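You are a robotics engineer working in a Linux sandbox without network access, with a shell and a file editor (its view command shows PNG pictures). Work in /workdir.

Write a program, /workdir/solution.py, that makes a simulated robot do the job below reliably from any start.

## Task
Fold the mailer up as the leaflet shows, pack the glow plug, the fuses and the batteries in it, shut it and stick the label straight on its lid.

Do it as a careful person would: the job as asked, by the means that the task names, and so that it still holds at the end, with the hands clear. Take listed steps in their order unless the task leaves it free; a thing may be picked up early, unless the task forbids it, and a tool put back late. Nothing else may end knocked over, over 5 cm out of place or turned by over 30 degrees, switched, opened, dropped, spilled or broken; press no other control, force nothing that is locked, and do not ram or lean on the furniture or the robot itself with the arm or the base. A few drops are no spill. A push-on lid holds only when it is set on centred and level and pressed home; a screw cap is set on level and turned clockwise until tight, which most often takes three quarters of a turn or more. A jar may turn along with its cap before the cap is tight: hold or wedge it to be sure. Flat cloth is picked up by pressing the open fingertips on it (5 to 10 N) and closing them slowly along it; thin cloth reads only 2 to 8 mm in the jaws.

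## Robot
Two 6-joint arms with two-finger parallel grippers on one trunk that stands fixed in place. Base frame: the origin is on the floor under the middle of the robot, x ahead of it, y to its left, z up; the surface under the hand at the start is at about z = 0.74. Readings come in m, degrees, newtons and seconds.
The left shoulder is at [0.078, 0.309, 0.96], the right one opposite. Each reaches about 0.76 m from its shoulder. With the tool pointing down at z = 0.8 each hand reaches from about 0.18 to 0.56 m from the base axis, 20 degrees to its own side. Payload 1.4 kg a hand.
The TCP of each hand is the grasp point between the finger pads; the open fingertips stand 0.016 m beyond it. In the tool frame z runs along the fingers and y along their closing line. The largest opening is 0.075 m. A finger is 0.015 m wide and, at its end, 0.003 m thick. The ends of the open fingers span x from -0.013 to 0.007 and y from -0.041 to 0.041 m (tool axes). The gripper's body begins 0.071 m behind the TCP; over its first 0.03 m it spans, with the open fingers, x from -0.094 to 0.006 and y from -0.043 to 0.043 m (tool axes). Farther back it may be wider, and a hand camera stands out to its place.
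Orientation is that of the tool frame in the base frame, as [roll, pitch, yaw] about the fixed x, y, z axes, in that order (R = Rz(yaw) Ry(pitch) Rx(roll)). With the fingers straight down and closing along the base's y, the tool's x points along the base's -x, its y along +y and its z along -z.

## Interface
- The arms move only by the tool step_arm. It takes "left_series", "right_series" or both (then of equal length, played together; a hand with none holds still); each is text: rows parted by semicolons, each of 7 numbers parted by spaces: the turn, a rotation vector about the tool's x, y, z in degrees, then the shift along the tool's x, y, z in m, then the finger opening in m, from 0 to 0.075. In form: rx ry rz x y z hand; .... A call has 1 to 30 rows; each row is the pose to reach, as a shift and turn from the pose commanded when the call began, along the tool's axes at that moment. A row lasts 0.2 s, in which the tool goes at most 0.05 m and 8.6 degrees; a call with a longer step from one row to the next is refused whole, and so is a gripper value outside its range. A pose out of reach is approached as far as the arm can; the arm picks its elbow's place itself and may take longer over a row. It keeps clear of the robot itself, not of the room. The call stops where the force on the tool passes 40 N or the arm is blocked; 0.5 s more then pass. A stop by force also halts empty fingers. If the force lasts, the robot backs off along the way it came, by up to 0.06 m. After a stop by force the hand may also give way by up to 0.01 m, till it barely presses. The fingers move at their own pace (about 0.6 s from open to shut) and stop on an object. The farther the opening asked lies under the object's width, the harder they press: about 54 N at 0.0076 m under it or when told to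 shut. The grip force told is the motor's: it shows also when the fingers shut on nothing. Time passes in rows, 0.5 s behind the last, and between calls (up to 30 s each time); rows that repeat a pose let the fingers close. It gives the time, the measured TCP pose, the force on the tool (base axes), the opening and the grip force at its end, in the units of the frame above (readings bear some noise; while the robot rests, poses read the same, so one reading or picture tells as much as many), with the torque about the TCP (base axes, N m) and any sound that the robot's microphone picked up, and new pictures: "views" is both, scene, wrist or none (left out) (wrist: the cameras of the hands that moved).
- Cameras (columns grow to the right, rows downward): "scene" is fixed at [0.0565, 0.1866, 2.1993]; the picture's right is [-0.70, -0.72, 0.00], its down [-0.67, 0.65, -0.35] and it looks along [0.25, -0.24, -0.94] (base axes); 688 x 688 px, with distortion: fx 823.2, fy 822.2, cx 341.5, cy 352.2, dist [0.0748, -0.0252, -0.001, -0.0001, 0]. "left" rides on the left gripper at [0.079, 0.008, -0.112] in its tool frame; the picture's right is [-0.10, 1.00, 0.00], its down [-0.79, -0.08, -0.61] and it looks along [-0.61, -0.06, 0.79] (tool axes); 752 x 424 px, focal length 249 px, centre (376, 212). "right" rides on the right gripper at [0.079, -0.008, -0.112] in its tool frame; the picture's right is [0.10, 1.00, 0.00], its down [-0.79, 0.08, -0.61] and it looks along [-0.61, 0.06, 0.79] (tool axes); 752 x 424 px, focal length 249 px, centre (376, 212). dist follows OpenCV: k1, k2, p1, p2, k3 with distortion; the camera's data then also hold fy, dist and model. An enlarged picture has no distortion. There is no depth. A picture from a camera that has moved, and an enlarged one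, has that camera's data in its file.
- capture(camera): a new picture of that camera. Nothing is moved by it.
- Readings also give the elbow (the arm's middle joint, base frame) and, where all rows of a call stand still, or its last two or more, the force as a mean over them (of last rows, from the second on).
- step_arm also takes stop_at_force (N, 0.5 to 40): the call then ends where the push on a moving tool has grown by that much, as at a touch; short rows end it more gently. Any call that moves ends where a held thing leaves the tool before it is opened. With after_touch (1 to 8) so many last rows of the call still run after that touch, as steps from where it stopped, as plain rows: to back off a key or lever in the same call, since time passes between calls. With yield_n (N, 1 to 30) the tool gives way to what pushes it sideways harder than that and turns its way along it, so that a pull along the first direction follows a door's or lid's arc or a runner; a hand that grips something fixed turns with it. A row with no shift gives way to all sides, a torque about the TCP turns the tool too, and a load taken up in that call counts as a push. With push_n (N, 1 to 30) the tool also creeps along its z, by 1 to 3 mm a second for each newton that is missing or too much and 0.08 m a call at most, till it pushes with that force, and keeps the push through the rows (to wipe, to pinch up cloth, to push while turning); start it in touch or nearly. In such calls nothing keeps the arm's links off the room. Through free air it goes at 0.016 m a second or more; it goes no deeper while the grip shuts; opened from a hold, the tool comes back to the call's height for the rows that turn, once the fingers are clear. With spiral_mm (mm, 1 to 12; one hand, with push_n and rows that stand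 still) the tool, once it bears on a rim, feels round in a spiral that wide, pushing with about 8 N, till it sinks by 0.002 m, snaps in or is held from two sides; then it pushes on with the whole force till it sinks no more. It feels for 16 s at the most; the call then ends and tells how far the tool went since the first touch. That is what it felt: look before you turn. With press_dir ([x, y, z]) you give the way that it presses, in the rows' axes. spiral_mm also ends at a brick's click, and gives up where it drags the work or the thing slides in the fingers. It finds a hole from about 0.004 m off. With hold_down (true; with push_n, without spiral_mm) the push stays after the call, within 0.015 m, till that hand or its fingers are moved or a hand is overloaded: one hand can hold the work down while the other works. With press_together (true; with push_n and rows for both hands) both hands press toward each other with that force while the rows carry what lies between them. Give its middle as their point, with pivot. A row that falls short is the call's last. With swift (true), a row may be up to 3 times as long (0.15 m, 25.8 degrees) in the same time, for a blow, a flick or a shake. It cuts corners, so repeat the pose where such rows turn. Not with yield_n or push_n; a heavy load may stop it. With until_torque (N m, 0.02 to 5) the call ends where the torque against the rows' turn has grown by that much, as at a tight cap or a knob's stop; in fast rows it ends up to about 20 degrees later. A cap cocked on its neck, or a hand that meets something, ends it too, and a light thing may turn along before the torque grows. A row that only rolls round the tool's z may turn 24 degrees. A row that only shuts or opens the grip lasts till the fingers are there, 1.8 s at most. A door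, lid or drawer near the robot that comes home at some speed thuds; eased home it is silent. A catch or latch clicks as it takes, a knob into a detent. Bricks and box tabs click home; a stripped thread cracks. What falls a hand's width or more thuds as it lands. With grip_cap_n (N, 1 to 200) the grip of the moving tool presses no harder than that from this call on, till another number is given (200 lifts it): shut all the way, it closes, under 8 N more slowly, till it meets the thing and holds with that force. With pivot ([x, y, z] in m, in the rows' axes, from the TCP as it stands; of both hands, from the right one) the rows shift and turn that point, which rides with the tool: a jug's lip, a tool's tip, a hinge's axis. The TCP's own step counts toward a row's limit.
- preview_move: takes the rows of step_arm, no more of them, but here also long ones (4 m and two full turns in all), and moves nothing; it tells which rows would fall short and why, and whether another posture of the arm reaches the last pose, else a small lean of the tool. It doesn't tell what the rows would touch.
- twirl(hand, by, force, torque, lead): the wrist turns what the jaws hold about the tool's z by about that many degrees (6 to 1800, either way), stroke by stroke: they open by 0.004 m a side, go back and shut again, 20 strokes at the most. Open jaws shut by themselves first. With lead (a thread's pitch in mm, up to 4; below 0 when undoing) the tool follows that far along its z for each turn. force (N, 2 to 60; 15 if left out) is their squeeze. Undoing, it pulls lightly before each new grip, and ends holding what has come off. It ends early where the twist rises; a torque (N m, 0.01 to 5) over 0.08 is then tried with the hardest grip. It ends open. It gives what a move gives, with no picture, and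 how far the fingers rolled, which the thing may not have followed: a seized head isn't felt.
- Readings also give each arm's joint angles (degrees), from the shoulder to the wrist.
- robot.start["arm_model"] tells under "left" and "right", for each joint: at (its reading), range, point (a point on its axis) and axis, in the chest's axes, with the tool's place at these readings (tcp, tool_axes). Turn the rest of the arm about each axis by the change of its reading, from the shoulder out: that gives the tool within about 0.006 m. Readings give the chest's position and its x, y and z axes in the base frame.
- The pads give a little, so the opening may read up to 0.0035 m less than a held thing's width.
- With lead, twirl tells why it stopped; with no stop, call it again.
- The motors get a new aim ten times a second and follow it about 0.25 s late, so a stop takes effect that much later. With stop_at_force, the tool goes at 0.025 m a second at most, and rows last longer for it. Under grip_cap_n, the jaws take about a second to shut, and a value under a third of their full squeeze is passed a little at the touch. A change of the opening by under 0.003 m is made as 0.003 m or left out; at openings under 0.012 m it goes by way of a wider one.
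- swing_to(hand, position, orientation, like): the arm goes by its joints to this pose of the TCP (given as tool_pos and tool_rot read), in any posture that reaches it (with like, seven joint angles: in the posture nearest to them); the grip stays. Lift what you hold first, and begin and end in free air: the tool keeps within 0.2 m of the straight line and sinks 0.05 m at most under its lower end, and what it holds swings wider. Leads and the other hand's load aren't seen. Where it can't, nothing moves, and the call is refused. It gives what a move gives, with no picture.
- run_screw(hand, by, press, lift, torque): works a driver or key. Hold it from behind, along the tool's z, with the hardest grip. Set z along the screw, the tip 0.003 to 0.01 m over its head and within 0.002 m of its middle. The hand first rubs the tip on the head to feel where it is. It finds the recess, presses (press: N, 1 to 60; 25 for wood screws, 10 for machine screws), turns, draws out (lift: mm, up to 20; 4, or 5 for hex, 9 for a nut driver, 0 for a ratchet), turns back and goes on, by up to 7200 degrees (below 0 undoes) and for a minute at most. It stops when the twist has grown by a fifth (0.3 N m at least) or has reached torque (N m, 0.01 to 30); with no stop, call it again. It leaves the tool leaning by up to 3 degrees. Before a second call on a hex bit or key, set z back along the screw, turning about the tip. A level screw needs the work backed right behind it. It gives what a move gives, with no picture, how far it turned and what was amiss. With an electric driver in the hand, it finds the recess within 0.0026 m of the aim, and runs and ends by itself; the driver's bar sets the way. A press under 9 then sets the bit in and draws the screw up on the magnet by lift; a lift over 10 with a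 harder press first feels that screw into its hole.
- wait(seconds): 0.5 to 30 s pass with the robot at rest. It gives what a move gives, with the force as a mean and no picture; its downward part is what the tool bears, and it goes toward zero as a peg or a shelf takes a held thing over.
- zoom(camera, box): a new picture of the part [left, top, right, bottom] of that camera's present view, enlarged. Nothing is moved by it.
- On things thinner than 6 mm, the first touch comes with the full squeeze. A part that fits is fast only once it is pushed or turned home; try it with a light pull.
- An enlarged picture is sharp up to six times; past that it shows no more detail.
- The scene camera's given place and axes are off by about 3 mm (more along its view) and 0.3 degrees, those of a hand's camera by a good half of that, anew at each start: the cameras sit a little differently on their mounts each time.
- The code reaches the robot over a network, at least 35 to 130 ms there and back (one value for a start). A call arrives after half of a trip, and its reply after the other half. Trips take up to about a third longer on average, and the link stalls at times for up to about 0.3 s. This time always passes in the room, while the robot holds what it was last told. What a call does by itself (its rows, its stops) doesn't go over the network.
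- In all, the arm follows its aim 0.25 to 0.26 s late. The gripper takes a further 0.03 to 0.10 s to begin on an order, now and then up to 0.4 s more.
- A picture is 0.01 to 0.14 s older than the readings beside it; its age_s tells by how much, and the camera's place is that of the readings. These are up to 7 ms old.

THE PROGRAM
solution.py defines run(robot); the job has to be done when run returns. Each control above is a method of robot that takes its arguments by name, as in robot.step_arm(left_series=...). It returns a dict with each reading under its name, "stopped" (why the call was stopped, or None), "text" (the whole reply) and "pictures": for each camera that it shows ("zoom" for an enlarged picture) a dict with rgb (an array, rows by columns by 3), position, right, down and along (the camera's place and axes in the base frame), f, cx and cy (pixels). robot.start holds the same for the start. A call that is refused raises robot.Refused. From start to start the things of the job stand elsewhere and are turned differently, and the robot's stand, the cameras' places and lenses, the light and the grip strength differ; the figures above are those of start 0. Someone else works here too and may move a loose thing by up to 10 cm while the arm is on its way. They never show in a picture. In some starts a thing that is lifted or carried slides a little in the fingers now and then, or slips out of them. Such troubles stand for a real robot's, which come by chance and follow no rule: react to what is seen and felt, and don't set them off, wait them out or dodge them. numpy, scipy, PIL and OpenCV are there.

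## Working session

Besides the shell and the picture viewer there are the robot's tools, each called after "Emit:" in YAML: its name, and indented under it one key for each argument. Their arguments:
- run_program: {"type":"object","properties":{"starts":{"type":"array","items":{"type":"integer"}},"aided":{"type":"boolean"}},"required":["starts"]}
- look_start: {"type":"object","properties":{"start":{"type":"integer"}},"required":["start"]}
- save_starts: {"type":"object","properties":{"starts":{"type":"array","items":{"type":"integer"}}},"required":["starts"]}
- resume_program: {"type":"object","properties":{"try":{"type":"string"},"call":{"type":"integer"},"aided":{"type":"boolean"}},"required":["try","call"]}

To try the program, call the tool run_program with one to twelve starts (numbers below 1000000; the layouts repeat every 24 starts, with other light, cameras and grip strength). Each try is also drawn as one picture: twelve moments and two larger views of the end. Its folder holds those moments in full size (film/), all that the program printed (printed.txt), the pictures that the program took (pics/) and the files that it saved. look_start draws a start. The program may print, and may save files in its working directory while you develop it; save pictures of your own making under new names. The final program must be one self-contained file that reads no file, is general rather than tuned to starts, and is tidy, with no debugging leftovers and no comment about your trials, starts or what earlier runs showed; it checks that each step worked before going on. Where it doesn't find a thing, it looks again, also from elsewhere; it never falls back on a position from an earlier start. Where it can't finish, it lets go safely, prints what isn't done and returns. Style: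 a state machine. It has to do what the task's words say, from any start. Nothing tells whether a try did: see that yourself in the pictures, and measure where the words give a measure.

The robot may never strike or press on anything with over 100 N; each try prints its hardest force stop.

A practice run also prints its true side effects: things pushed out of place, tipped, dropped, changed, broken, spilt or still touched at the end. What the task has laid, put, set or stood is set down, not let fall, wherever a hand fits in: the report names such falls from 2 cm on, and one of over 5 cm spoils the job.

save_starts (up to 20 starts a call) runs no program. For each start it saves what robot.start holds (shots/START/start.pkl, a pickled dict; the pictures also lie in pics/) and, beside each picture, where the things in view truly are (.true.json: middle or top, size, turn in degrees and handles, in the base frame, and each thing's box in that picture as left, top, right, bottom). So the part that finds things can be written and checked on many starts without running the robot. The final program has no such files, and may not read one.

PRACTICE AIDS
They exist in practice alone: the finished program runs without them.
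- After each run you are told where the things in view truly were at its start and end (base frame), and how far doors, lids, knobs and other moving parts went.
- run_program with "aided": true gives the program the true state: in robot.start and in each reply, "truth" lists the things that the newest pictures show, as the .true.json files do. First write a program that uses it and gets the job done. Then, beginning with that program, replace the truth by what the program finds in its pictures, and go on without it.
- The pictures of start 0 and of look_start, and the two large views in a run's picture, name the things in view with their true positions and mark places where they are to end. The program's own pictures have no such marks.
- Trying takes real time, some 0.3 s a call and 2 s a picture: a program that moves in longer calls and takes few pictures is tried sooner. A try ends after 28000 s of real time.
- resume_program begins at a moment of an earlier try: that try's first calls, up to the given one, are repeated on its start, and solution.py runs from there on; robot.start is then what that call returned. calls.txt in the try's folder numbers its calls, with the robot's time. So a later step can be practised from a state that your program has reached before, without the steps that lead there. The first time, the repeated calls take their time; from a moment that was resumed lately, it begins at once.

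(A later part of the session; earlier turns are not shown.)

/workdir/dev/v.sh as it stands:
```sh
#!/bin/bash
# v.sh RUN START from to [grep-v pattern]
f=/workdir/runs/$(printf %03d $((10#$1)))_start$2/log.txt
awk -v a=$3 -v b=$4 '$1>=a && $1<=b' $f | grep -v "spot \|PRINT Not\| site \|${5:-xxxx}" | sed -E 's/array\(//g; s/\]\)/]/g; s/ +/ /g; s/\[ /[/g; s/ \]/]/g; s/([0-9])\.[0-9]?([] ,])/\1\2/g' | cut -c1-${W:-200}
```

```bash
cd /workdir && cat src/38_moves.py src/40_skills.py | tail -c +29001
```

```text
      self.approach(80, (arm, above))
        elif move.holding == 'clamp':
            self.approach(90, (holder, move.held), (arm, above))
            self.clamp(holder, -move.sign)
        else:
            self.approach(80, (holder, move.held), (arm, above))
            self.hold(holder, move.held, np.clip(4.5 * bend.push, 19, HOLD), aside * min(6, 2 + bend.inward))
        self.mailer.expect({name: self.angles[name] for name in bend.outcome(bend.start)}, 5)
        self.mailer.expect({bend.crease: bend.start}, UNSURE)
        height = touch[2, 3] - standing(touch[:3, :3], 0, 0, 0, bend.opening(bend.start))[2, 3]
        down = -UP * np.interp(height, [0, 3], [3.5 if isinstance(bend, Lift) else 1, 0])
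        path = Path(arm).grip(bend.opening(bend.start)).to(self.at(above)).to(self.at(blend(above, beside, 0.75))).to(self.at(beside), down, rows=2)
        self.rig.play(path.to(self.at(touch), down - self.way(aside) * bend.inward, rows=3).dwell())
        error = self.where(arm)[:3, 3] - touch[:3, 3]
        LOG('touch', bend.crease, error, 'F', self.mailer.M[:3, :3].T @ arm.felt)
        if isinstance(bend, Lift):
            bend.shift = np.clip(error, -6, 6)
        elif np.linalg.norm(error) > 15:
            raise Trouble('the fingers did not get behind the ' + bend.panel)

    def follow(self, arm, bend, start, goal):
        path = Path(arm)
        for angle in np.linspace(start, goal, int((goal - start) / 11) + 2)[1:]:
            path.grip(bend.opening(angle)).to(self.at(bend.pose(angle)), self.way(bend.force(angle)), 10 if isinstance(bend, Lift) else 30)
        return path

    def stroke(self, arm, bend, goal):
        """Bends a crease towards the goal, harder while the fingers lag behind, and tells the angle reached."""
        angles = np.arange(bend.start, goal + 30)
        places = np.array([bend.pose(angle)[:3, 3] for angle in angles])
        marks = [bend.start] + [mark for mark in bend.marks if bend.start + 20 < mark < goal - 12] + [goal] * 4
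        for start, mark in zip(marks, marks[1:]):
            self.rig.play(self.follow(arm, bend, start, mark))
            here = self.where(arm)[:3, 3]
            misses = np.linalg.norm(places - here, axis=1)
            reached = angles[misses.argmin()]
            REP('   stroke %.0f/%.0f off %.0f push %.1f out %.1f' % (reached, mark, misses.min(), bend.push, bend.outward), arm)
            if misses.min() > 32 or reached > goal - 2 - bend.inward / 2:
                break
            along, across = bend.directions(reached)
            bend.push += np.clip(0.2 * (bend.pose(mark)[:3, 3] - here) @ across, -1, 2)
            if reached > 50:
                bend.outward += np.clip(0.2 * (places[misses.argmin()] - here) @ along, -1, 2.5)
        return reached

    def release(self, arm, bend, angle):
        """The fingers go back with the card until it stays, and get clear of it."""
        path, rest = Path(arm), bend.left_at(angle)
        for step in np.linspace(angle, rest, int((angle - rest) / 15) + 2)[1:]:
            path.to(self.at(shifted(bend.pose(step), bend.aside(step) * 12 * isinstance(bend, Lift))))
        self.mailer.expect(bend.outcome(angle), 6)
        self.rig.play(path.by(self.way(bend.aside(rest)) * 12).by(-path.pose[:3, 2] * 55))

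    def fold(self, move):
        """Bends a crease past the angle at which it is to stay, lets it set, and looks at it."""
        arm = self.hand[move.sign]
        self.touch(move)
        reached = self.stroke(arm, move.bend, move.goal)
        if move.goal > 60:
            self.rig.wait(3)
            REP('   dwell', arm)
        self.release(arm, move.bend, reached)
        self.let_off(move)

    def let_off(self, move):
        """Both hands rise from the mailer after a move, and look at it."""
        arm, holder = self.hand[move.sign], self.hand[-move.sign]
        if move.holding == 'pinch':
            self.rig.play(self.up(arm, 90))
            self.unpinch(holder)
        self.withdraw(90, arm, holder)

    def prise(self, move):
        """Presses on the card, draws the other finger in to a flat panel's edge, and tips the hand back."""
        arm, bend = self.hand[move.sign], move.bend
        self.park(self.other(arm))
        self.approach(50, (arm, bend.first))
        T, rest = self.at(bend.first), bend.left_at(move.goal)
        self.rig.play(Path(arm).grip(OPEN).to(shifted(T, UP * 8), rows=3))
        self.rig.settle(arm, shifted(T, UP * 8))
        for _ in range(4):
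            self.rig.play(Path(arm).to(T, -UP * 2, rows=2).to(T, -UP * 16, rows=3).dwell())
            self.rig.play(Path(arm).grip(OPEN - 13).dwell(3), grip_cap_n=25)
            REP('prise', arm)
            bend.first, bend.width = pose(self.where(arm)[:3, 3], bend.first[:3, :3]), arm.width
            path = Path(arm).grip(40).dwell(2)
            for angle in np.linspace(bend.start, move.goal, 8)[1:]:
                path.to(self.at(bend.pose(angle)), -UP * 18)
            self.rig.play(path.dwell(2), grip_cap_n=9)
            REP('prised', arm)
            if arm.width > 48:      # the edge has not slipped from the finger
                break
            self.rig.play(Path(arm).by(NO_FORCE, force=-UP * 6).grip(OPEN).dwell(3))
        self.mailer.expect({bend.crease: rest}, UNSURE)
        self.rig.play(Path(arm).to(self.at(bend.pose(rest)), -UP * 4).grip(OPEN).dwell(2))
        self.rig.play(Path(arm).by(self.way(AWAY[bend.panel]) * 4).by(UP * 60), grip_cap_n=200)
        self.look()

    def roll(self, move):
        """Raises a side, rolls it in between the front and the back wall, and draws its tabs into their slots."""
        arm, roll = self.hand[move.sign], move.bend
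        self.touch(move)
        self.rig.play(self.follow(arm, roll, roll.start, 90))
        self.set_walls(move, 88)
        self.rig.play(self.follow(arm, roll, 90, 155))
        if any(self.curl(move, goal) for goal in (88, 86.5, 89)):
            self.rig.play(self.follow(arm, roll, 220, move.goal).dwell())
            REP('rolled', arm)
            self.set_walls(move, 90.5)
            self.mailer.expect({roll.crease: 57, roll.top: 50, roll.panel: 62}, UNSURE)
            self.lock(arm, move.sign)
        else:
            self.mailer.expect({roll.crease: min(50, self.angles[roll.crease]), roll.top: 45, roll.panel: 15}, UNSURE)
        self.rig.play(self.up(arm, 80 if self.tabs[move.sign] else 125))
        REP('up', arm)
        self.let_off(move)

    def curl(self, move, goal):
        """Turns the inner wall down between the front and the back wall, set to this angle. Tells whether it has passed.

        If these lean in, it lands on them; if they lean out, their ears stand in its way.
        """
        arm, roll = self.hand[move.sign], move.bend
        for _ in range(2):
            self.mailer.expect({name: roll.angles(155)[name] for name in (roll.crease, roll.top, roll.panel)}, 10)
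            self.mailer.expect({SIDES[move.sign] + ear: 90 for ear in (' front ear', ' back ear')}, 5)
            self.look()
            REP('at155 est %.1f %.1f' % (self.angles['front'], self.angles['back']), arm, self.hand[-move.sign])
            if self.angles[roll.crease] < 70:
                return False
            if max(abs(self.angles[name] - goal) for name in WALLS) < 2:
                break
            self.set_walls(move, goal)
        self.rig.play(self.follow(arm, roll, 155, 220).dwell(2))
        REP('curled', arm)
        if self.where(arm)[2, 3] < roll.pose(220)[2, 3] + 13:
            return True
        self.rig.play(Path(arm).grip(roll.opening(155)).to(self.at(roll.pose(155)), rows=4))
        return False

    def lock(self, arm, sign):
        """Fingers astride a rolled side work at it until its tabs click home, and open."""
        before, place = self.rig.clicks, arm.true_pose()[:3, 3]
        place[2] = min(place[2], 20)
        for pinch in (8, 6, 10, 5, 8):
            self.squeeze(arm, sign, place)
            if 4 < arm.width < 11 and self.rig.clicks < before + 2:
                self.draw_down(arm, pinch)
            if arm.width < 4 or self.rig.clicks > before:
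                break
            self.rig.play(Path(arm).to(arm.true_pose()).grip(arm.width + 6).dwell())
        self.count_tabs(sign, self.rig.clicks - before)
        self.rig.play(Path(arm).to(arm.true_pose(), rows=2).grip(arm.width + 22).dwell(2), grip_cap_n=200)

    def count_tabs(self, sign, clicks):
        """Two tabs in their slots lock a side, and two locked sides the walls between them."""
        self.tabs[sign] += clicks
        if self.tabs[sign]:
            self.mailer.know(double_wall(sign), 3 * (self.tabs[sign] < 2))
        if min(self.tabs[1], self.tabs[-1]) >= 2:
            self.mailer.know(dict.fromkeys(WALLS, 90), 0)

    def squeeze(self, arm, sign, place):
        """Shuts a double wall. The hand rocks outward meanwhile, which lifts the tabs over the base."""
        inward, outward, upright = (pose(place, self.way(leaning(31, lean, sign))) for lean in (-7, 4, 0))
        self.rig.play(Path(arm).to(inward, step=10).grip(0).dwell(2).to(outward, rows=3).dwell().to(upright).dwell(), grip_cap_n=25)
        REP('squeezed', arm)

    def draw_down(self, arm, pinch):
        """Grips a shut double wall so lightly that the fingers slide down it, and take the inner wall along."""
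        self.rig.play(Path(arm).to(arm.true_pose()).grip(arm.width + 4).dwell())
        self.rig.play(Path(arm).grip(0).dwell(4), grip_cap_n=pinch)
        REP('regripped %d' % pinch, arm)
        self.rig.play(Path(arm).by(-UP * 2, force=-UP * 21, rows=5).dwell())
        REP('slid', arm)

    def seat(self, arm, sign, y):
        """Presses a double wall down by its top, which drives its tabs home."""
        T, before = standing(leaning(28, 0, sign), sign * 88.5, y, WALL + 1), self.rig.clicks
        self.approach(85, (arm, T))
        self.hold(arm, T, 18)
        self.rig.play(Path(arm).dwell(3))
        self.count_tabs(sign, self.rig.clicks - before)
        self.withdraw(85, arm)

    def relock(self, arm, sign):
        """Takes a double wall between the fingers again, and works at its tabs."""
        T = pose([sign * 88, 0, 20], leaning(31, 0, sign))
        self.approach(85, (arm, T))
        self.rig.play(Path(arm).grip(36).dwell(3).to(self.at(T), step=15))
        self.lock(arm, sign)
        self.withdraw(90, arm)

    def crease_flap(self, arm, holder, sign):
        """Takes the flap between the fingers and turns it over as far as the wrist allows."""
        def grasp(lid, flap):
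            return self.at(on_flap({**self.angles, 'lid': lid, 'flap': flap}, sign))

        def through(*stages):
            path = Path(arm)
            for lid, flap in between(stages):
                path.to(grasp(lid, flap))
            return path

        T = on_flap(self.angles, sign)
        self.approach(80, (arm, shifted(T, -T[:3, 2] * 55)), (holder, on_wall(-sign)))
        self.hold(holder, on_wall(-sign), 20)
        start = self.angles['lid'], self.angles['flap']
        self.pinch(arm, on_flap(self.angles, sign), 52)
        far = next(flap for flap in range(104, 60, -2) if arm.solve(grasp(-14, flap + 4), arm.aim)[1] < 1)
        self.rig.play(through(start, (-14, far)).dwell(2))
        REP('turned %d' % far, arm)
        self.rig.wait(2)
        self.rig.play(through((-14, far), (0, KEPT * far)))
        self.unpinch(arm)
        self.mailer.expect({'flap': KEPT * far, 'lid': 0}, UNSURE)
        self.withdraw(90, holder)

    def astride(self, arm, sign, panel, *stages):
        """The path through stages of lid angle, flap angle, the hand's lean, its opening and its downward push."""
        path = Path(arm)
        for lid, flap, lean, opening, push in between(stages):
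            T = on_corner({**self.angles, 'lid': lid, 'flap': flap}, sign, lean, opening, panel)
            path.grip(opening).to(self.at(T), -UP * push)
        return path

    def tuck(self, arm, sign):
        """Pinches the corner of lid and flap, and brings it down so that the flap goes in behind the front wall."""
        self.approach(0, (arm, shifted(on_corner(self.angles, sign, 10, 46, 'flap'), UP * 30)))
        lid, flap = self.angles['lid'], self.angles['flap']
        T = self.at(on_corner(self.angles, sign, 10, 46, 'flap'))
        self.rig.play(Path(arm).grip(46).to(shifted(T, UP * 15), rows=3))
        self.rig.settle(arm, shifted(T, UP * 15), 2)
        self.rig.play(Path(arm).to(T, -UP, rows=2))
        REP('landed', arm)
        self.rig.play(self.astride(arm, sign, 'flap', (lid, flap, 10, 46, 1), (max(lid, 5), flap + 15, 10, 46, 5), (max(lid, 8), 95, 8, 46, 5),
                                   (max(lid, 14), 118, 3, 44, 5), (max(lid, 24), 120, 0, 36, 5), (max(lid, 30), 132, 5, 26, 3), (45, 132, 20, 26, 2.5),
                                   (72, 130, 45, 26, 2)), grip_cap_n=15)
        REP('over', arm)
        if gap(arm.true_pose(), arm.forward(arm.aim))[0] > 25:
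            self.wings_enough = max(self.wings_enough, min(self.angles[side + ' wing'] for side in SIDES.values()) + 3)
            raise Trouble('a wing does not go in')
        self.rig.play(self.astride(arm, sign, 'lid', (72, 130, 45, 26, 2), (76, 100, 18, 36, 3), (80, 95, 15, 56, 4), (91, 90, 15, 56, 14)).dwell(3), grip_cap_n=200)
        self.rig.play(self.up(arm, 140))
        self.mailer.expect({'lid': 88, 'flap': 90}, UNSURE)
        self.look()

    def passable(self, arm, poses):
        """These poses, up to the first in which a hand cannot work on the mailer."""
        def fits(T):
            home, X = arm.points[0] - T[:3, 3], arm.body(T, UPPER_POINTS)
            return (abs(wrap(bearing(T[:3, 0]) - bearing(home))) < 120 and np.linalg.norm(home[:2]) < 575
                    and X[:, 2].min() > 15 and shelf_distance(X) > 30 and self.room(arm.body(T)) > 12
                    and all(arm.posture(step) is not None for step in (T, raised(T, 90))))

        return list(takewhile(fits, poses))

    def trail(self, arm, spot, course):
        """The poses in which a fingertip can follow a spot of the mailer along a course, as far as it can."""
        places, best = [apply(M, spot) for M in course], []
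        places = list(takewhile(lambda place: place[0] > self.near and np.linalg.norm((place - arm.points[0])[:2]) < 590, places))
        if len(places) < 2:
            return best
        home = bearing(arm.points[0] - places[0])
        for lean, camera in product((22, 36, 10, 50), (0, 50 * arm.side, -50 * arm.side, 95 * arm.side, -95 * arm.side)):
            poses = [standing(attitude(home + camera, (home, lean)), *place) for place in places]
            if len(best) < len(poses) and self.passable(arm, [poses[len(best)]]) and self.clearance(arm, poses[:1], UPPER_POINTS) > 12:
                best = max(best, self.passable(arm, poses), key=len)
        return best

    def land(self, *tracks):
        """Sets shut fingers down, with care, at the starts of their tracks, and presses."""
        self.rig.play(*[Path(arm).grip(0).to(shifted(track[0], UP * 12), rows=3) for arm, track in tracks])
        for arm, track in tracks:
            self.rig.settle(arm, shifted(track[0], UP * 12), 2)
        self.rig.play(*[Path(arm).to(track[0], -UP * 2, rows=2).to(track[0], -UP * DRAG, rows=3).dwell() for arm, track in tracks])
        LOG('landed', *[((arm.true_pose() - track[0])[:3, 3], arm.felt) for arm, track in tracks])

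    def haul(self, *tracks, down=0.0):
        """Hands follow their tracks in step, pressing down with this force, and make up for their lag in the end."""
        paths = [Path(arm) for arm, _ in tracks]
        for path, (_, track) in zip(paths, tracks):
            for A, B in zip(track, track[1:]):
                step = (B - A)[:3, 3]
                path.to(B, down * (0.5 * step / max(np.linalg.norm(step), 8) - UP), 45, rows=2)
        self.rig.play(*[path.dwell() for path in paths])
        for _ in range(2):
            lags = [(arm, (track[-1] - arm.true_pose())[:3, 3] * [1, 1, 0]) for arm, track in tracks]
            REP('hauling lag %s' % [round(np.linalg.norm(lag)) for _, lag in lags], *[arm for arm, _ in lags])
            if not 5 < max(np.linalg.norm(lag) for _, lag in lags) < 40:
                break
            self.rig.play(*[Path(arm).by(lag, force=arm.force, rows=2).dwell() for arm, lag in lags])

    def lift_off(self, *arms):
        """Hands that have slid something relax where they are, and rise."""
        self.rig.play(*[Path(arm).to(arm.true_pose(), rows=3).by(UP * 80) for arm in arms])

    def reach_for(self, *tracks):
        """Takes hands above the starts of their tracks. Tells whether the mailer still lies where it did, and the tracks as they now lie."""
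        before = self.mailer.M
        self.approach(90, *[(arm, inv(before) @ track[0]) for arm, track in tracks])
        if max(gap(before, self.mailer.M)) > 20:
            return []
        return [(arm, [self.at(inv(before) @ T) for T in track]) for arm, track in tracks]

    def steer(self, course):
        """Takes the mailer by its front wall along a course of poses, as far as one grip reaches."""
        tracks = [(arm, self.passable(arm, [M @ on_front(self.angles, camera, 18, 15) for M in course]))
                  for camera in (0, 180) for arm in self.nearest_first()]
        arm, track = longest(tracks)
        G = inv(course[0]) @ track[0]
        self.park(self.other(arm), beyond=track)
        if self.reach_for((arm, track)):
            self.pinch(arm, G, force=20)
            held, start = shifted(G, (self.where(arm) - G)[:3, 3] * [1, 1, 0]), arm.true_pose()
            self.haul((arm, [M @ held for M in course[:len(track)]]))
            self.mailer.follow(held[:3, 3], arm.true_pose()[:3, 3], turn_of((arm.true_pose() @ inv(start))[:3, :3])[2])
            self.unpinch(arm)
            self.look()

    def slide(self, course):
        """Slides the mailer along a straight course with a fingertip, as far as it reaches."""
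        spots = sorted(flat_spots(self.angles), key=lambda spot: np.linalg.norm(spot - MIDDLE[:3, 3]))[:6]
        arm, track = longest((arm, self.trail(arm, spot, course)) for spot in spots for arm in self.nearest_first())
        self.park(self.other(arm), beyond=track)
        self.drag_mailer((arm, track))

    def swivel(self, course):
        """Turns the mailer along a course with a fingertip of each hand, as far as they reach."""
        def clear(ends):
            lines = [np.linspace(arm.points[0], T[:3, 3], 12)[:, :2] for arm, T in zip(arms, ends)]
            return apart(*lines) > 170 and apart(*[arm.body(T) for arm, T in zip(arms, ends)]) > 60

        def leverage(steps):
            return (len(steps) - 1) * gap(*steps[0])[0] if steps else 0

        arms, best = (self.left, self.right), []
        pairs = product(*[[self.trail(arm, spot, course[:9]) for spot in flat_spots(self.angles)] for arm in arms])
        for steps in sorted((list(zip(*pair)) for pair in pairs), key=leverage, reverse=True):
            if leverage(steps) > leverage(best):
                best = max(best, list(takewhile(clear, steps)), key=leverage)
        if not best:
            raise Trouble('the mailer is out of reach')
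        self.drag_mailer(*zip(arms, zip(*best)))

    def drag_mailer(self, *tracks):
        """Fingertips drag the mailer along their tracks. It slips a little under them."""
        LOG('tracks', *[(arm.name, (inv(self.mailer.M) @ track[0])[:2, 3], track[0][:2, 3], track[-1][:2, 3], len(track), round(bearing(track[0][:3, 0])), round(np.degrees(np.arccos(-track[0][2, 2])))) for arm, track in tracks])
        if tracks := self.reach_for(*tracks):
            self.land(*tracks)
            before = np.array([arm.true_pose()[:3, 3] for arm, _ in tracks])
            self.haul(*tracks, down=DRAG)
            after = before + 0.8 * ([arm.true_pose()[:3, 3] for arm, _ in tracks] - before)
            twist = wrap(bearing(after[-1] - after[0]) - bearing(before[-1] - before[0]))
            self.mailer.follow(apply(inv(self.mailer.M), before.mean(0)), after.mean(0), twist)
            LOG('hauled', self.mailer.x[24:27], true_place())
            self.lift_off(*[arm for arm, _ in tracks])
            self.look()
```

```bash
cd /workdir && W=200 dev/v.sh 94 114 1330 1702 | head -90
```

```text
1335 see83 lr ok 367/56 d-0,-0,-0 Rto=88(80) Rin=92(100) Rwi=97(100) Lto=88(83) Lwi=98(99)
1342 see84 lr ok 362/75 d0,-1,0 Rto=88(80) Rin=92(100) Lto=88(83) Lwi=47(99)
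1342 -- fold_wings | Rto=88(80) Rin=92(100) Lwi=47(99) @433,-1,-88 @444,7,-87 t0 c976
1350 see85 lr ok 377/92 d1,3,-0 Rto=88(80) Rin=92(100) Lto=88(83) Lwi=51()
1362 pinched r [40 -56 31] aim [40 -56 32] F [-0 1 0] w 2 | fr=90 ba=89 RF=90 Rou=90 Rto=80 Rin=100 Rwi=100 LF=90 Lin=97 @445,7,-87 t0
1369 see86 lr ok 293/59 d1,-2,-0 Rto=88(80) Rin=92(100) Lto=88(83) Lwi=54(99)
1372 touch left wing [1 -5 -3] F [-0 4 -0]
1373 stroke 88/75 off 16 push 1 out 0 l [-91 8 114] aim [-97 25 119] F [0 2 -1] | fr=90 RF=90 Rou=90 Rto=80 Rin=100 LB=90 Lou=90 Lto=83 Lin=97 Lwi=99 @445,7,-87 t0
1374 stroke 101/100 off 2 push 0 out -1 l [-80 20 120] aim [-80 22 120] F [-0 3 -0] | fr=90 RF=90 Rou=90 Rto=80 Rin=100 LB=90 Lou=90 Lto=83 Lin=97 Lwi=99 @445,7,-87 t0
1376 stroke 121/125 off 6 push 0 out -1 l [-69 34 117] aim [-63 33 122] F [-2 -4 1] | fr=89 RF=90 Rou=90 Rto=80 Rin=100 LB=90 Lto=83 Lin=97 Lwi=122 @445,7,-87 t0
1376 !card 0 row 1 l:left wing 4
1377 stroke 161/168 off 10 push 1 out -0 l [-48 54 111] aim [-47 61 119] F [-2 -3 1] | fr=89 li=-7 fl=30 RF=90 Rou=90 Rto=80 Rin=100 LB=90 Lto=83 Lwi=172 @445,7,-87 t0
1378 stroke 164/168 off 7 push 2 out -0 l [-49 58 113] aim [-47 61 119] F [-1 -4 2] | fr=89 li=-8 fl=30 RF=90 Rou=90 Rto=80 Rin=100 LB=90 Lto=83 Lwi=172 @445,7,-87 t0
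1379 stroke 166/168 off 6 push 3 out -0 l [-50 59 114] aim [-47 61 119] F [-1 -6 2] | fr=89 li=-9 fl=30 RF=90 Rou=90 Rto=80 Rin=100 LB=90 Lto=83 Lwi=172 @445,7,-87 t0
1382 dwell l [-49 61 116] aim [-47 61 119] F [-0 -4 2] | fr=89 li=-10 fl=30 RF=90 Rou=90 Rto=80 Rin=100 LB=90 Lto=83 Lwi=172 @445,7,-88 t0
1382 !card 0 row 0 l:left wing 8
1390 see87 lr ok 380/46 d-0,-0,0 Rto=88(80) Rin=92(100) Lto=88(83) Lwi=102(103)
1397 see88 lr ok 356/48 d3,1,1 li=1() fl=0() Rto=88(80) Rin=92(100) Lto=88(83) Lwi=47(103)
1397 -- fold_wings | li=1 fl=0 Rto=88(80) Rin=92(100) Lwi=47(103) @438,1,-88 @445,7,-88 t0 c1018
1409 see89 lr ok 402/90 d-3,1,-0 li=-2(-1) fl=42(30) Rto=88(80) Rin=92(100) Lto=88(83)
1422 pinched r [40 -57 30] aim [40 -56 32] F [0 0 1] w 2 | fr=90 ba=89 RF=90 Rou=90 Rto=80 Rin=100 Rwi=100 LF=90 Lin=97 @447,7,-88 t0
1428 see90 lr ok 303/42 d2,-0,-1 fl=32() Rto=88(80) Rin=92(100) Lto=88(83) Lwi=47(103)
1431 touch left wing [1 -5 -2] F [-1 4 -0]
1433 stroke 88/75 off 17 push 1 out 0 l [-91 4 111] aim [-97 21 117] F [-0 3 -1] | fr=90 RF=90 Rou=90 Rto=80 Rin=100 LB=90 Lou=90 Lto=83 Lin=97 Lwi=103 @447,7,-88 t0
1434 stroke 100/100 off 2 push 0 out -1 l [-81 20 119] aim [-80 19 118] F [-0 4 -1] | fr=90 RF=90 Rou=90 Rto=80 Rin=100 LB=90 Lou=90 Lto=83 Lin=97 Lwi=103 @447,7,-88 t0
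1435 stroke 122/125 off 3 push 0 out -0 l [-66 28 117] aim [-63 29 120] F [-1 -3 1] | fr=90 RF=90 Rou=90 Rto=80 Rin=100 LB=90 Lto=83 Lin=97 Lwi=120 @447,7,-88 t0
1435 !card -1 row 2 l:left wing 4
1437 stroke 159/168 off 11 push 1 out -0 l [-52 51 110] aim [-47 58 119] F [-2 -4 1] | fr=90 li=-6 RF=90 Rou=90 Rto=80 Rin=100 LB=90 Lto=83 Lin=97 Lwi=170 @447,7,-88 t0
1437 !card -0 row 0 l:left wing 1
1438 stroke 165/168 off 7 push 2 out -0 l [-50 56 113] aim [-47 58 119] F [-1 -5 1] | fr=90 li=-8 fl=30 RF=90 Rou=90 Rto=80 Rin=100 LB=90 Lto=83 Lwi=172 @447,7,-88 t0
1438 !card -0 row 0 l:left wing 1
1438 stroke 166/168 off 5 push 3 out 0 l [-49 56 115] aim [-47 58 119] F [-1 -3 2] | fr=90 li=-8 fl=30 RF=90 Rou=90 Rto=80 Rin=100 LB=90 Lto=83 Lwi=172 @447,7,-88 t0
1438 !card -0 row 0 l:left wing 1
1439 stroke 167/168 off 3 push 3 out 0 l [-48 56 116] aim [-47 58 119] F [-0 -4 1] | fr=90 li=-8 fl=30 RF=90 Rou=90 Rto=80 Rin=100 LB=90 Lto=83 Lwi=172 @447,7,-88 t0
1443 dwell l [-47 57 117] aim [-47 58 119] F [-1 -3 1] | fr=90 li=-8 fl=30 RF=90 Rou=90 Rto=80 Rin=100 LB=90 Lto=83 Lwi=172 @447,7,-88 t0
1443 !card 0 row 0 l:left wing 8
1450 see91 lr ok 365/39 d-1,-2,0 Rto=88(80) Rin=92(100) Lto=88(83) Lwi=102(103)
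1458 see92 lr ok 346/45 d0,-1,0 li=2() fl=0() Rto=88(80) Rin=92(100) Lto=88(83) Lwi=47(103)
1458 -- fold_wings | Rto=88(80) Rin=92(100) Lwi=47(103) @436,-1,-89 @447,7,-88 t0 c1060
1466 see93 lr ok 375/96 d-0,0,0 li=-2(-1) fl=41(30) Rto=88(80) Rin=92(100) Rwi=100(100) Lto=88(83) Lwi=51()
1482 pinched r [41 -58 29] aim [40 -56 32] F [0 1 0] w 2 | fr=90 ba=89 RF=90 Rou=90 Rto=80 Rin=100 Rwi=100 LF=90 Lin=97 @446,7,-88 t0
1482 !card -1 row 1 r:flap 2
1489 see94 lr ok 309/45 d-1,-0,-0 fl=31() Rto=88(80) Rin=92(100) Lto=88(83) Lwi=51(103)
1492 touch left wing [2 -6 -1] F [-0 4 -0]
1493 stroke 88/75 off 15 push 1 out 0 l [-91 4 111] aim [-97 21 117] F [-0 3 -1] | fr=90 RF=90 Rou=90 Rto=80 Rin=100 LB=90 Lou=90 Lto=83 Lin=97 Lwi=103 @446,7,-88 t0
1495 stroke 101/100 off 1 push 0 out -1 l [-80 19 117] aim [-80 18 117] F [0 2 -0] | fr=90 RF=90 Rou=90 Rto=80 Rin=100 LB=90 Lou=90 Lto=83 Lin=97 Lwi=103 @446,7,-88 t0
1496 stroke 122/125 off 3 push 0 out -0 l [-67 28 117] aim [-63 28 120] F [-3 -3 1] | fr=90 RF=90 Rou=90 Rto=80 Rin=100 LB=90 Lto=83 Lin=97 Lwi=120 @446,7,-88 t0
1496 !card -1 row 3 l:left wing 4
1497 stroke 161/168 off 6 push 1 out -0 l [-49 52 114] aim [-47 57 119] F [-2 -5 2] | fr=89 li=-6 fl=30 RF=90 Rou=90 Rto=80 Rin=100 LB=90 Lto=83 Lwi=171 @446,7,-88 t0
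1497 !card -1 row 0 l:left wing 1
1498 stroke 163/168 off 6 push 2 out -0 l [-50 54 114] aim [-47 57 119] F [-2 -5 1] | fr=89 li=-6 fl=30 RF=90 Rou=90 Rto=80 Rin=100 LB=90 Lto=83 Lwi=172 @446,7,-88 t0
1498 !card -1 row 0 l:left wing 1
1499 stroke 167/168 off 3 push 3 out -0 l [-49 56 117] aim [-47 57 119] F [-2 -3 2] | fr=89 li=-7 fl=30 RF=90 RB=90 Rou=90 Rto=80 Rin=100 Lto=83 Lwi=172 @446,7,-88 t0
1503 dwell l [-49 57 118] aim [-47 57 119] F [-2 -4 2] | fr=89 li=-7 fl=30 RF=90 RB=90 Rou=90 Rto=80 Rin=100 Lto=83 Lwi=172 @446,7,-88 t0
1503 !card -0 row 0 l:left wing 9
1511 see95 lr ok 379/49 d0,-1,-0 fl=28() Rto=88(80) Rin=92(100) Rwi=98(100) Lto=88(83) Lwi=101(104)
1518 see96 lr ok 360/45 d0,-0,0 li=2() fl=0() Rto=88(80) Rin=92(100) Lto=88(83) Lwi=47(104)
1518 -- fold_wings | Rto=88(80) Rin=92(100) Lwi=47(104) @436,-1,-89 @446,7,-88 t0 c1104
1528 see97 lr ok 403/96 d-1,2,-0 li=-2(-1) fl=40(30) Rto=88(80) Rin=92(100) Lto=88(83) Lwi=51()
1540 pinched r [40 -56 30] aim [40 -56 32] F [-0 1 1] w 2 | fr=90 ba=89 RF=90 Rou=90 Rto=80 Rin=99 Rwi=100 LF=90 Lin=97 @447,7,-88 t0
1540 !card 1 row 1 r:flap 2
1547 see98 lr ok 305/45 d2,-1,-0 fl=32() Rto=88(80) Rin=92(99) Lto=88(83) Lwi=47(104)
1550 touch left wing [1 -5 -1] F [-0 4 -1]
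1551 stroke 87/75 off 15 push 1 out 0 l [-92 4 111] aim [-97 20 117] F [0 2 -1] | fr=90 RF=90 Rou=90 Rto=80 Rin=99 LB=90 Lou=90 Lto=83 Lin=97 Lwi=104 @447,7,-88 t0
1552 stroke 101/100 off 1 push 0 out -1 l [-80 17 118] aim [-80 17 117] F [-0 3 -1] | fr=90 RF=90 Rou=90 Rto=80 Rin=99 LB=90 Lou=90 Lto=83 Lin=97 Lwi=104 @447,7,-88 t0
1554 stroke 123/125 off 4 push 0 out -1 l [-67 29 117] aim [-63 28 120] F [-1 -2 1] | fr=90 RF=90 Rou=90 Rto=80 Rin=99 LB=90 Lto=83 Lin=97 Lwi=121 @447,7,-88 t0
1554 !card -1 row 3 l:left wing 4
1555 stroke 160/168 off 9 push 1 out -0 l [-51 51 112] aim [-47 56 119] F [-2 -4 1] | fr=90 li=-5 fl=30 RF=90 Rou=90 Rto=80 Rin=99 LB=90 Lto=83 Lwi=169 @447,7,-88 t0
1555 !card -1 row 0 l:left wing 1
1556 stroke 166/168 off 5 push 2 out -0 l [-50 55 115] aim [-47 56 119] F [-0 -4 1] | fr=90 li=-7 fl=30 RF=90 Rou=90 Rto=80 Rin=99 LB=90 Lto=83 Lwi=172 @447,7,-88 t0
1560 dwell l [-49 55 115] aim [-47 56 119] F [-2 -3 1] | fr=90 li=-7 fl=30 RF=90 Rou=90 Rto=80 Rin=99 LB=90 Lto=83 Lwi=172 @447,7,-88 t0
1560 !card 1 row 0 l:left wing 8
1567 see99 lr ok 368/55 d-0,-0,0 Rto=88(80) Rin=92(99) Rwi=98(100) Lto=88(83) Lwi=102(104)
1574 see100 lr ok 348/44 d0,-0,0 li=1() fl=0() Rto=88(80) Rin=92(99) Lto=88(83) Lwi=48(104)
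1574 -- fold_wings | Rto=88(80) Rin=92(99) Lwi=48(104) @436,-1,-89 @447,7,-88 t0 c1143
1584 see101 lr ok 398/94 d-1,1,-0 li=-2(-1) fl=40(30) Rto=88(80) Rin=92(99) Lto=88(83) Lwi=51()
1596 pinched r [39 -55 32] aim [40 -56 32] F [0 1 4] w 2 | fr=90 ba=89 RF=90 Rou=90 Rto=80 Rin=99 Rwi=100 LF=90 Lin=97 @450,7,-89 t0
1603 see102 lr ok 301/56 d3,-0,-1 fl=32() Rto=88(80) Rin=92(99) Lto=88(83) Lwi=51(103)
1606 touch left wing [2 -6 -1] F [-0 4 -1]
1607 stroke 87/75 off 15 push 1 out 0 l [-92 5 111] aim [-97 21 117] F [0 3 -1] | fr=90 RF=90 Rou=90 Rto=80 Rin=99 LB=90 Lou=90 Lto=83 Lin=97 Lwi=103 @450,7,-89 t0
1608 stroke 102/100 off 1 push 0 out -1 l [-79 17 118] aim [-80 18 117] F [-0 3 -1] | fr=90 RF=90 Rou=90 Rto=80 Rin=99 LB=90 Lou=90 Lto=83 Lin=97 Lwi=103 @450,7,-89 t0
1610 stroke 123/125 off 4 push 0 out -1 l [-68 30 118] aim [-63 29 120] F [-1 -3 1] | fr=90 RF=90 Rou=90 Rto=80 Rin=99 LB=90 Lto=83 Lin=97 Lwi=120 @450,7,-89 t0
1610 !card -1 row 2 l:left wing 4
1611 stroke 160/168 off 8 push 1 out -0 l [-50 52 112] aim [-47 57 119] F [-1 -5 1] | fr=90 li=-5 fl=30 RF=90 Rou=90 Rto=80 Rin=99 LB=90 Lto=83 Lwi=171 @450,7,-89 t0
1611 !card 0 row 0 l:left wing 1
1612 stroke 164/168 off 6 push 2 out -0 l [-49 54 114] aim [-47 57 119] F [-1 -4 1] | fr=90 li=-6 fl=30 RF=90 Rou=90 Rto=80 Rin=99 LB=90 Lto=83 Lwi=172 @450,7,-89 t0
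1612 !card 0 row 0 l:left wing 1
1613 stroke 165/168 off 6 push 3 out -0 l [-50 55 115] aim [-47 57 119] F [-0 -4 0] | fr=90 li=-7 fl=30 RF=90 Rou=90 Rto=80 Rin=99 LB=90 Lto=83 Lwi=172 @450,7,-89 t0
1613 !card 0 row 0 l:left wing 1
1613 stroke 167/168 off 3 push 3 out 0 l [-49 57 117] aim [-47 57 119] F [-2 -4 1] | fr=90 li=-8 fl=30 RF=90 Rou=90 Rto=80 Rin=99 LB=90 Lto=83 Lwi=172 @450,7,-89 t0
```

```bash
cd /workdir && cat src/30_vision.py && ls runs/094_start114/fit | sed -n 84,92p
```

```text
# ---------------------------------------------------------------- pictures

class Picture:
    """One picture with its camera's data, and the colour measures that tell card from the rest."""

    def __init__(self, data, camera):
        self.camera = camera
        self.rgb = np.asarray(data['rgb'])
        self.size = np.array(self.rgb.shape[1::-1])
        self.focal = np.array([data['f'], data.get('fy', data['f'])])
        self.centre = np.array([data['cx'], data['cy']]) - 0.5
        self.distortion = data.get('dist')
        self.pose = pose(np.array(data['position']) * 1000 - UP * TABLE_Z,
                         rigid([data['right'], data['down'], data['along']]))
        self.log = np.log(cv2.GaussianBlur(self.rgb.astype(np.float32), (0, 0), 0.8) + 10)
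        self.light = self.log.mean(2)
        self.warmth = self.log[..., 0] - self.log[..., 2]
        counts, edges = np.histogram(self.warmth[self.light > 4.2], np.arange(-0.4, 0.4, 0.02))
        self.card_warmth = edges[counts.argmax()] + 0.25
        self.dark = 3.8 if camera == 'scene' else np.median(self.light[300:380, 320:430]) + 0.35

    def pixels(self, X, C):
        """Where points appear to a camera whose pose, in the points' frame, is C."""
        Y = (X - C[:3, 3]) @ C[:3, :3]
        x = Y[..., :2] / np.maximum(Y[..., 2:], 1)
        if self.distortion is not None:
            k1, k2, p1, p2, k3 = self.distortion
            r, a, b = np.minimum((x * x).sum(-1, keepdims=True), 1), x[..., :1], x[..., 1:]
            x = x * (1 + k1 * r + k2 * r ** 2 + k3 * r ** 3) + np.concatenate(
                [2 * p1 * a * b + p2 * (r + 2 * a * a), p1 * (r + 2 * b * b) + 2 * p2 * a * b], -1)
        return x * self.focal + self.centre

    def is_card(self):
        green = (self.log[..., 0] - self.log[..., 1]) / np.maximum(self.warmth, 0.01)
        return (self.warmth > self.card_warmth) & (self.warmth < self.card_warmth + 0.75) & (green < 0.6) & (self.light > 3.8)

    def shows(self, U, border=3):
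        return ((U > border) & (U < self.size - 1 - border)).all(-1)

    @staticmethod
    def sample(layer, U):
        return map_coordinates(layer, [U[..., 1], U[..., 0]], order=1, mode='nearest')


def edge_places(angles, chosen, faces):
    """Edge samples in the mailer's frame, on the given faces of the card, and their panels' axes."""
    frames = panel_frames(angles)
    F = np.array([frames[name] for name in PANELS])[EDGE_PANEL[chosen]]
    local = EDGE_POINT[chosen] + np.outer(faces, UP * HALF)
    return np.einsum('nij,nj->ni', F[:, :3, :3], local) + F[:, :3, 3], F[:, :3, :3]


def edges_in_view(picture, C, angles):
    """The edge samples a camera sees: number, face, pixel, outward normal, and whether no card lies behind."""
    eye, frames = C[:3, 3], panel_frames(angles)
    X, R = edge_places(angles, slice(None), np.zeros(len(EDGE_PANEL)))
    distance = np.linalg.norm(eye - X, axis=1)
    facing = ((eye - X) * R[:, :, 2]).sum(1) / distance
    faces = np.sign(facing)
    X = X + faces[:, None] * HALF * R[:, :, 2]
    U = picture.pixels(X, C)
    along = picture.pixels(X + np.einsum('nij,nj->ni', R, EDGE_TANGENT), C) - U
    out = picture.pixels(X + np.einsum('nij,nj->ni', R, EDGE_OUT), C) - U
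    length = np.linalg.norm(along, axis=1) + 1e-9
    N = np.c_[along[:, 1], -along[:, 0]] / length[:, None]
    N *= np.sign((N * out).sum(1))[:, None]
    folded = np.array([abs(angles.get(name, 0)) > 35 for name in PANELS])[EDGE_PANEL]
    seen = np.flatnonzero(((X - eye) @ C[:3, 2] > 25) & picture.shows(U) & (abs(facing) > 0.08)
                          & (length * distance > 0.25 * picture.focal[0]) & (folded | ~EDGE_IS_CREASE))
    seen = seen[(1 - card_met(frames, eye, X[seen], EDGE_PANEL[seen])[0]) * distance[seen] < 1.5]
    beyond = X[seen] + (N[seen] @ C[:3, :2].T) * (3.5 + distance[seen, None] / picture.focal[0])
    return seen, faces[seen], U[seen], N[seen], card_met(frames, eye, beyond)[1] < 0


def edge_candidates(picture, U, N, rim, reach):
    """Along each normal: where edges lie, how strong they are, and whether a hand hides the place."""
    s = np.arange(-reach - 1.5, reach + 1.6, 0.5)
    line = U[:, None] + s[None, :, None] * N[:, None]
    warmth, light = picture.sample(picture.warmth, line), picture.sample(picture.light, line)
    card = (warmth > picture.card_warmth) & (light > 3.4)
    rim_step = (warmth[:, :-4] - warmth[:, 4:]) * card[:, :-4]
    inner_step = 2 * abs(light[:, :-4] - light[:, 4:]) * card[:, :-4]
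    step = np.where(rim[:, None], rim_step, inner_step)
    before, middle, after = step[:, :-2], step[:, 1:-1], step[:, 2:]
    peak = (middle >= before) & (middle > after) & (middle > 0.12)
    place = s[3:-3] + 0.25 * (before - after) / np.minimum(before - 2 * middle + after, -1e-6)
    hidden = ((light < picture.dark) & ~card)[:, abs(s) < 4].any(1)
    return np.where(peak, place, 0), peak * np.minimum(middle / 0.25, 1), hidden


class View:
    """A picture and the pose that its camera is thought to have in the mailer's frame."""

    def __init__(self, picture, C):
        self.picture, self.C = picture, C
        self.pivot = np.zeros(3) if picture.camera == 'scene' else C[:3, 3] + 150 * C[:3, 2]

    def nudged(self, x):
        R = turn(x[3:6])
        return pose(self.pivot + R @ (self.C[:3, 3] - self.pivot) + x[:3], R @ self.C[:3, :3])

    def nudge_to(self, C):
        D = C @ inv(self.C)
        return np.r_[apply(D, self.pivot) - self.pivot, turn_of(D[:3, :3])]


class EdgeFit:
    """Fits the cameras' poses in the mailer's frame, and the loose creases' angles, to the edges in pictures."""

    def __init__(self, views, spread, angles, loose, nudges, reaches):
        self.views, self.first_angles, self.loose, self.n = views, angles, dict(loose), len(spread)
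        self.x = np.r_[nudges, np.zeros(len(loose))]
        self.prior = np.diag(np.r_[np.zeros(self.n), [1 / loose[name] ** 2 for name in self.loose]])
        self.prior[:self.n, :self.n] = np.linalg.inv(spread)
        for reach in reaches:
            self.improve(reach)
        self.angles = self.angles_at(self.x[self.n:])
        self.merit = self.matched - self.missed - self.x @ self.prior @ self.x

    def angles_at(self, changes):
        return {**self.first_angles, **{name: self.first_angles[name] + c for name, c in zip(self.loose, changes)}}

    def evidence(self, number, reach):
        """For the edges in one view: their Jacobian, which are rims, and what the picture has near them."""
        view, columns = self.views[number], np.r_[6 * number:6 * number + 6, self.n:len(self.x)]
        x = self.x[columns]
        edges = edges_in_view(view.picture, view.nudged(x), self.angles_at(x[6:]))
        seen, faces, U, N, rim = [part[edges[-1] | (reach <= 12)] for part in edges]

        def offsets(x):
            X = edge_places(self.angles_at(x[6:]), seen, faces)[0]
            return ((view.picture.pixels(X, view.nudged(x)) - U) * N).sum(1)

        J = np.zeros((len(seen), len(self.x)))
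        J[:, columns] = slope(offsets, x)
        return (J, rim, *edge_candidates(view.picture, U, N, rim, reach), EDGE_PANEL[seen], U, np.full(len(U), number))

    def improve(self, reach):
        parts = zip(*[self.evidence(number, reach) for number in range(len(self.views))])
        J, rim, place, strength, hidden, panel, U, number = map(np.concatenate, parts)
        change, each = np.zeros(len(self.x)), np.arange(len(J))
        for scale in reach * np.array([0.7, 0.5, 0.4, 0.3, 0.3]):
            score = strength / (1 + ((place - (J @ change)[:, None]) / scale) ** 2) ** 2
            best = score.argmax(1)
            weight = score[each, best] * np.where(rim, 1, 0.5) / (4 * scale ** 2 + 1)
            H = J.T @ (J * weight[:, None]) + self.prior
            change = np.linalg.solve(H, J.T @ (weight * place[each, best]) - self.prior @ self.x)
        self.x = self.x + change
        self.covariance = np.linalg.inv(H)
        good = (strength[each, best] > 0) & (abs(place[each, best] - J @ change) < 1.5)
        bad = ~good & ~hidden & rim
        self.matched, self.missed = int(good.sum()), int(bad.sum())
        self.astray = [name for n, name in enumerate(PANELS) if bad[panel == n].sum() > 10 + (good & rim)[panel == n].sum()]
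        self.marks = U, good, rim, hidden, number


# ---------------------------------------------------------------- what is known

UNSURE = 10     # a crease's doubt from which on any angle is tried for it


def shapes(name):
    """The angles that are worth trying for a crease, and for a side's three creases together."""
    side, _, part = name.partition(' ')
    if part == 'outer':
        return [{side + ' outer': outer, side + ' top': top, side + ' inner': inner} for outer, top, inner in
                ((0, 14, 0), (18, 16, 4), (35, 20, 8), (52, 22, 10), (52, 38, 40), (55, 48, 62), (72, 45, 50), (90, 50, 50), (90, 84, 96))]
    return [] if part in ('top', 'inner') else [{name: angle} for angle in range(0, 111, 10)]


class Tracker:
    """A Kalman filter on the arms' joint offsets, the cameras' mounts and the mailer's place; and its creases."""

    OFFSETS = {'left': slice(0, 6), 'right': slice(9, 15)}
    MOUNTS = {'left': slice(6, 9), 'right': slice(15, 18)}
    SCENE, PLACE = slice(18, 24), slice(24, 27)
    MEANS = {'left': slice(27, 33), 'right': slice(33, 39)}     # about these the offsets vary with the posture
    VARIATION = 0.9
    UNMODELLED = np.array([1.0, 1.0, 1.0, 0.25, 0.25, 0.25])
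    SURPRISE = np.diag(([1.0] * 6 + [0] * 3) * 2 + [0] * 6 + [6, 6, 2] + [0] * 12) ** 2

    def __init__(self, rig):
        self.rig = rig
        self.x = np.zeros(39)
        self.P = np.diag(([0] * 6 + [1.2] * 3) * 2 + [3, 3, 5, 0.3, 0.3, 0.3, 100, 100, 30] + [1.2, 1.2, 1.5, 2, 2, 2] * 2) ** 2
        for name in HANDS:
            self.drift(name, 0)
        self.angles = {name: 0.0 for name in PANELS[1:]}
        self.doubt = {name: 0.0 for name in PANELS[1:]}
        self.fixed = set()      # the creases that are locked
        self.postures = {name: arm.angles for name, arm in rig.arms.items()}

    @property
    def M(self):
        return flat_pose(*self.x[self.PLACE])

    def place(self, x, y, yaw, shift=10, twist=3):
        """The mailer is now about here."""
        self.x[self.PLACE] = x, y, yaw
        self.P[self.PLACE, :] = self.P[:, self.PLACE] = 0
        self.disturb(shift, twist)

    def follow(self, spot, place, twist):
        """A spot of the mailer has been taken to this place, and the mailer turned by this much."""
        yaw = self.x[self.PLACE][2] + twist
        self.place(*(place - turn(UP * yaw) @ spot)[:2], yaw)

    def disturb(self, shift, twist):
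        self.P[self.PLACE, self.PLACE] += np.diag([shift, shift, twist]) ** 2

    def drift(self, name, kept):
        """An arm has moved: its offsets keep only this share of their difference from their means."""
        joints, F = self.OFFSETS[name], np.eye(len(self.x))
        F[joints, joints], F[joints, self.MEANS[name]] = np.eye(6) * kept, np.eye(6) * (1 - kept)
        self.x, self.P = F @ self.x, F @ self.P @ F.T
        self.P[joints, joints] += np.eye(6) * (1 - kept ** 2) * self.VARIATION ** 2

    def camera(self, picture, x=None):
        """The true pose of the camera that has just taken this picture."""
        x = self.x if x is None else x
        if picture.camera == 'scene':
            error = x[self.SCENE]
            return picture.pose @ pose(error[:3], turn(error[3:]))
        arm = self.rig.arms[picture.camera]
        mount = inv(arm.forward(arm.angles)) @ picture.pose
        return arm.true_pose(x[self.OFFSETS[arm.name]]) @ mount @ pose(x[self.MOUNTS[arm.name]])

    def search(self, picture, middle, span, twist):
        """The place (x, y, yaw) within these bounds at which the mailer's shape covers the most card."""
        C = self.camera(picture)
        frames = panel_frames(self.angles)
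        X, R = edge_places(self.angles, slice(None, None, 5), np.zeros(len(EDGE_PANEL[::5])))
        out = np.einsum('nij,nj->ni', R, EDGE_OUT[::5])
        bare = card_met(frames, apply(inv(self.M), C[:3, 3]), X + 12 * out)[1] < 0
        points = np.vstack([X - 12 * out, (X + 12 * out)[bare]])
        weights = np.r_[np.ones(len(X)), -np.ones(bare.sum())]
        card = np.where(picture.is_card(), 1, -0.4).astype(np.float32)

        def best(middle, span, twist, step):
            blur = 0.4 * step * picture.focal[0] / np.linalg.norm(C[:3, 3] - [*middle[:2], 0])
            layer = cv2.copyMakeBorder(cv2.GaussianBlur(card, (0, 0), blur), 1, 1, 1, 1, cv2.BORDER_CONSTANT, 0)
            steps = np.arange(-span, span + 1, step)
            places = np.array([(middle[0] + x, middle[1] + y, 0) for x in steps for y in steps])
            found = []
            for yaw in middle[2] + np.arange(-twist, twist + 1, step / 2):
                U = picture.pixels(places[:, None] + points @ turn(UP * yaw).T, C)
                U = np.clip(U + 1.5, 0, picture.size + 1).astype(int)
                scores = layer[U[..., 1], U[..., 0]] @ weights
                found.append((scores.max(), *places[scores.argmax(), :2], yaw))
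            return sorted(found, reverse=True)

        return max(best(rough[1:], 18, 9, 6)[0] for rough in best(middle, span, twist, 20)[:5])[1:]

    def expect(self, angles, doubt):
        """These creases have been bent, to about these angles."""
        for name in set(angles) - self.fixed:
            self.angles[name], self.doubt[name] = angles[name], max(doubt, self.doubt[name])

    def know(self, angles, doubt):
        """These creases are held at these angles; without any doubt, for good."""
        self.angles.update(angles)
        self.doubt.update(dict.fromkeys(angles, doubt))
        self.fixed.update(angles if doubt == 0 else ())

    def fit(self, pictures):
        """The best fit of the mailer to pictures, near where it is thought to be, and the filter's state after it."""
        def relative(picture, x):
            return inv(flat_pose(*x[self.PLACE])) @ self.camera(picture, x)

        views = [View(picture, relative(picture, self.x)) for picture in pictures]
        J = slope(lambda x: np.concatenate([view.nudge_to(relative(view.picture, x)) for view in views]), self.x)
        loose = {name: max(doubt, 3) for name, doubt in self.doubt.items()
                 if name not in self.fixed and (doubt > 1.5 or abs(self.angles[name]) > 8)}
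        guesses = []
        for P, reaches, odds in ((self.P, [12], 15), (self.P + self.SURPRISE, [30, 20, 12], 0), (self.P + self.SURPRISE, [12], 0)):
            spread = J @ P @ J.T + np.diag(np.tile(self.UNMODELLED, len(views)) ** 2)
            fit = EdgeFit(views, spread, self.angles, loose, np.zeros(len(J)), reaches + [8, 5, 3, 3])
            guesses.append((fit.merit + odds, fit, P, spread))
        _, fit, P, spread = max(guesses, key=lambda guess: guess[0])
        for name in PANELS[1:]:
            if loose.get(name, 0) >= UNSURE or name in set(fit.astray) - self.fixed and fit.matched > fit.missed:
                for shape in shapes(name):
                    if max(abs(angle - fit.angles[crease]) for crease, angle in shape.items()) > 5:
                        loose.update({crease: max(6, loose.get(crease, 0)) for crease in shape})
                        other = EdgeFit(views, spread, {**fit.angles, **shape}, loose, fit.x[:fit.n], [8, 8, 5, 3, 3])
                        fit = other if other.merit > fit.merit + 8 and other.matched > fit.matched + 4 else fit
        gain = P @ J.T @ np.linalg.inv(spread)
        return fit, self.x + gain @ fit.x[:fit.n], P - gain @ (spread - fit.covariance[:fit.n, :fit.n]) @ gain.T

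    def observe(self, *pictures):
        """Fits the mailer to pictures just taken, seeks it if it is not where it was, and tells whether it was found."""
        for name in [picture.camera for picture in pictures if picture.camera in HANDS]:
            now = self.rig.arms[name].angles
            moved, self.postures[name] = abs(now - self.postures[name]), now
            self.drift(name, 1 / np.hypot(1, 0.11 + 0.014 * moved + 0.009 * moved.max()))
        known = self.x.copy(), self.P.copy()
        fit, x, P = self.fit(pictures)
        for camera in ('scene',) + HANDS:
            if fit.missed > 0.25 * fit.matched:
                self.place(*self.search(self.rig.picture(camera), known[0][self.PLACE], 120, 90), 8, 3)
                other = self.fit(pictures)
                fit, x, P = other if other[0].merit > fit.merit + 30 else (fit, x, P)
        self.last_fit = fit
        if fit.matched < 50 or fit.missed > 0.45 * fit.matched:
            self.x, self.P = known
            return False
        self.x, self.P = x, P
        self.angles.update(fit.angles)
        for (name, doubt), variance in zip(fit.loose.items(), fit.covariance.diagonal()[fit.n:]):
            self.doubt[name] = min(doubt, 3 * variance ** 0.5 + 0.2 * doubt)
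        for name, arm in self.rig.arms.items():
            change = self.x[self.OFFSETS[name]] - arm.offset
            arm.offset, arm.aim = arm.offset + change, arm.aim + change
        return True
084.jpg
085.jpg
086.jpg
087.jpg
088.jpg
089.jpg
090.jpg
091.jpg
092.jpg
```

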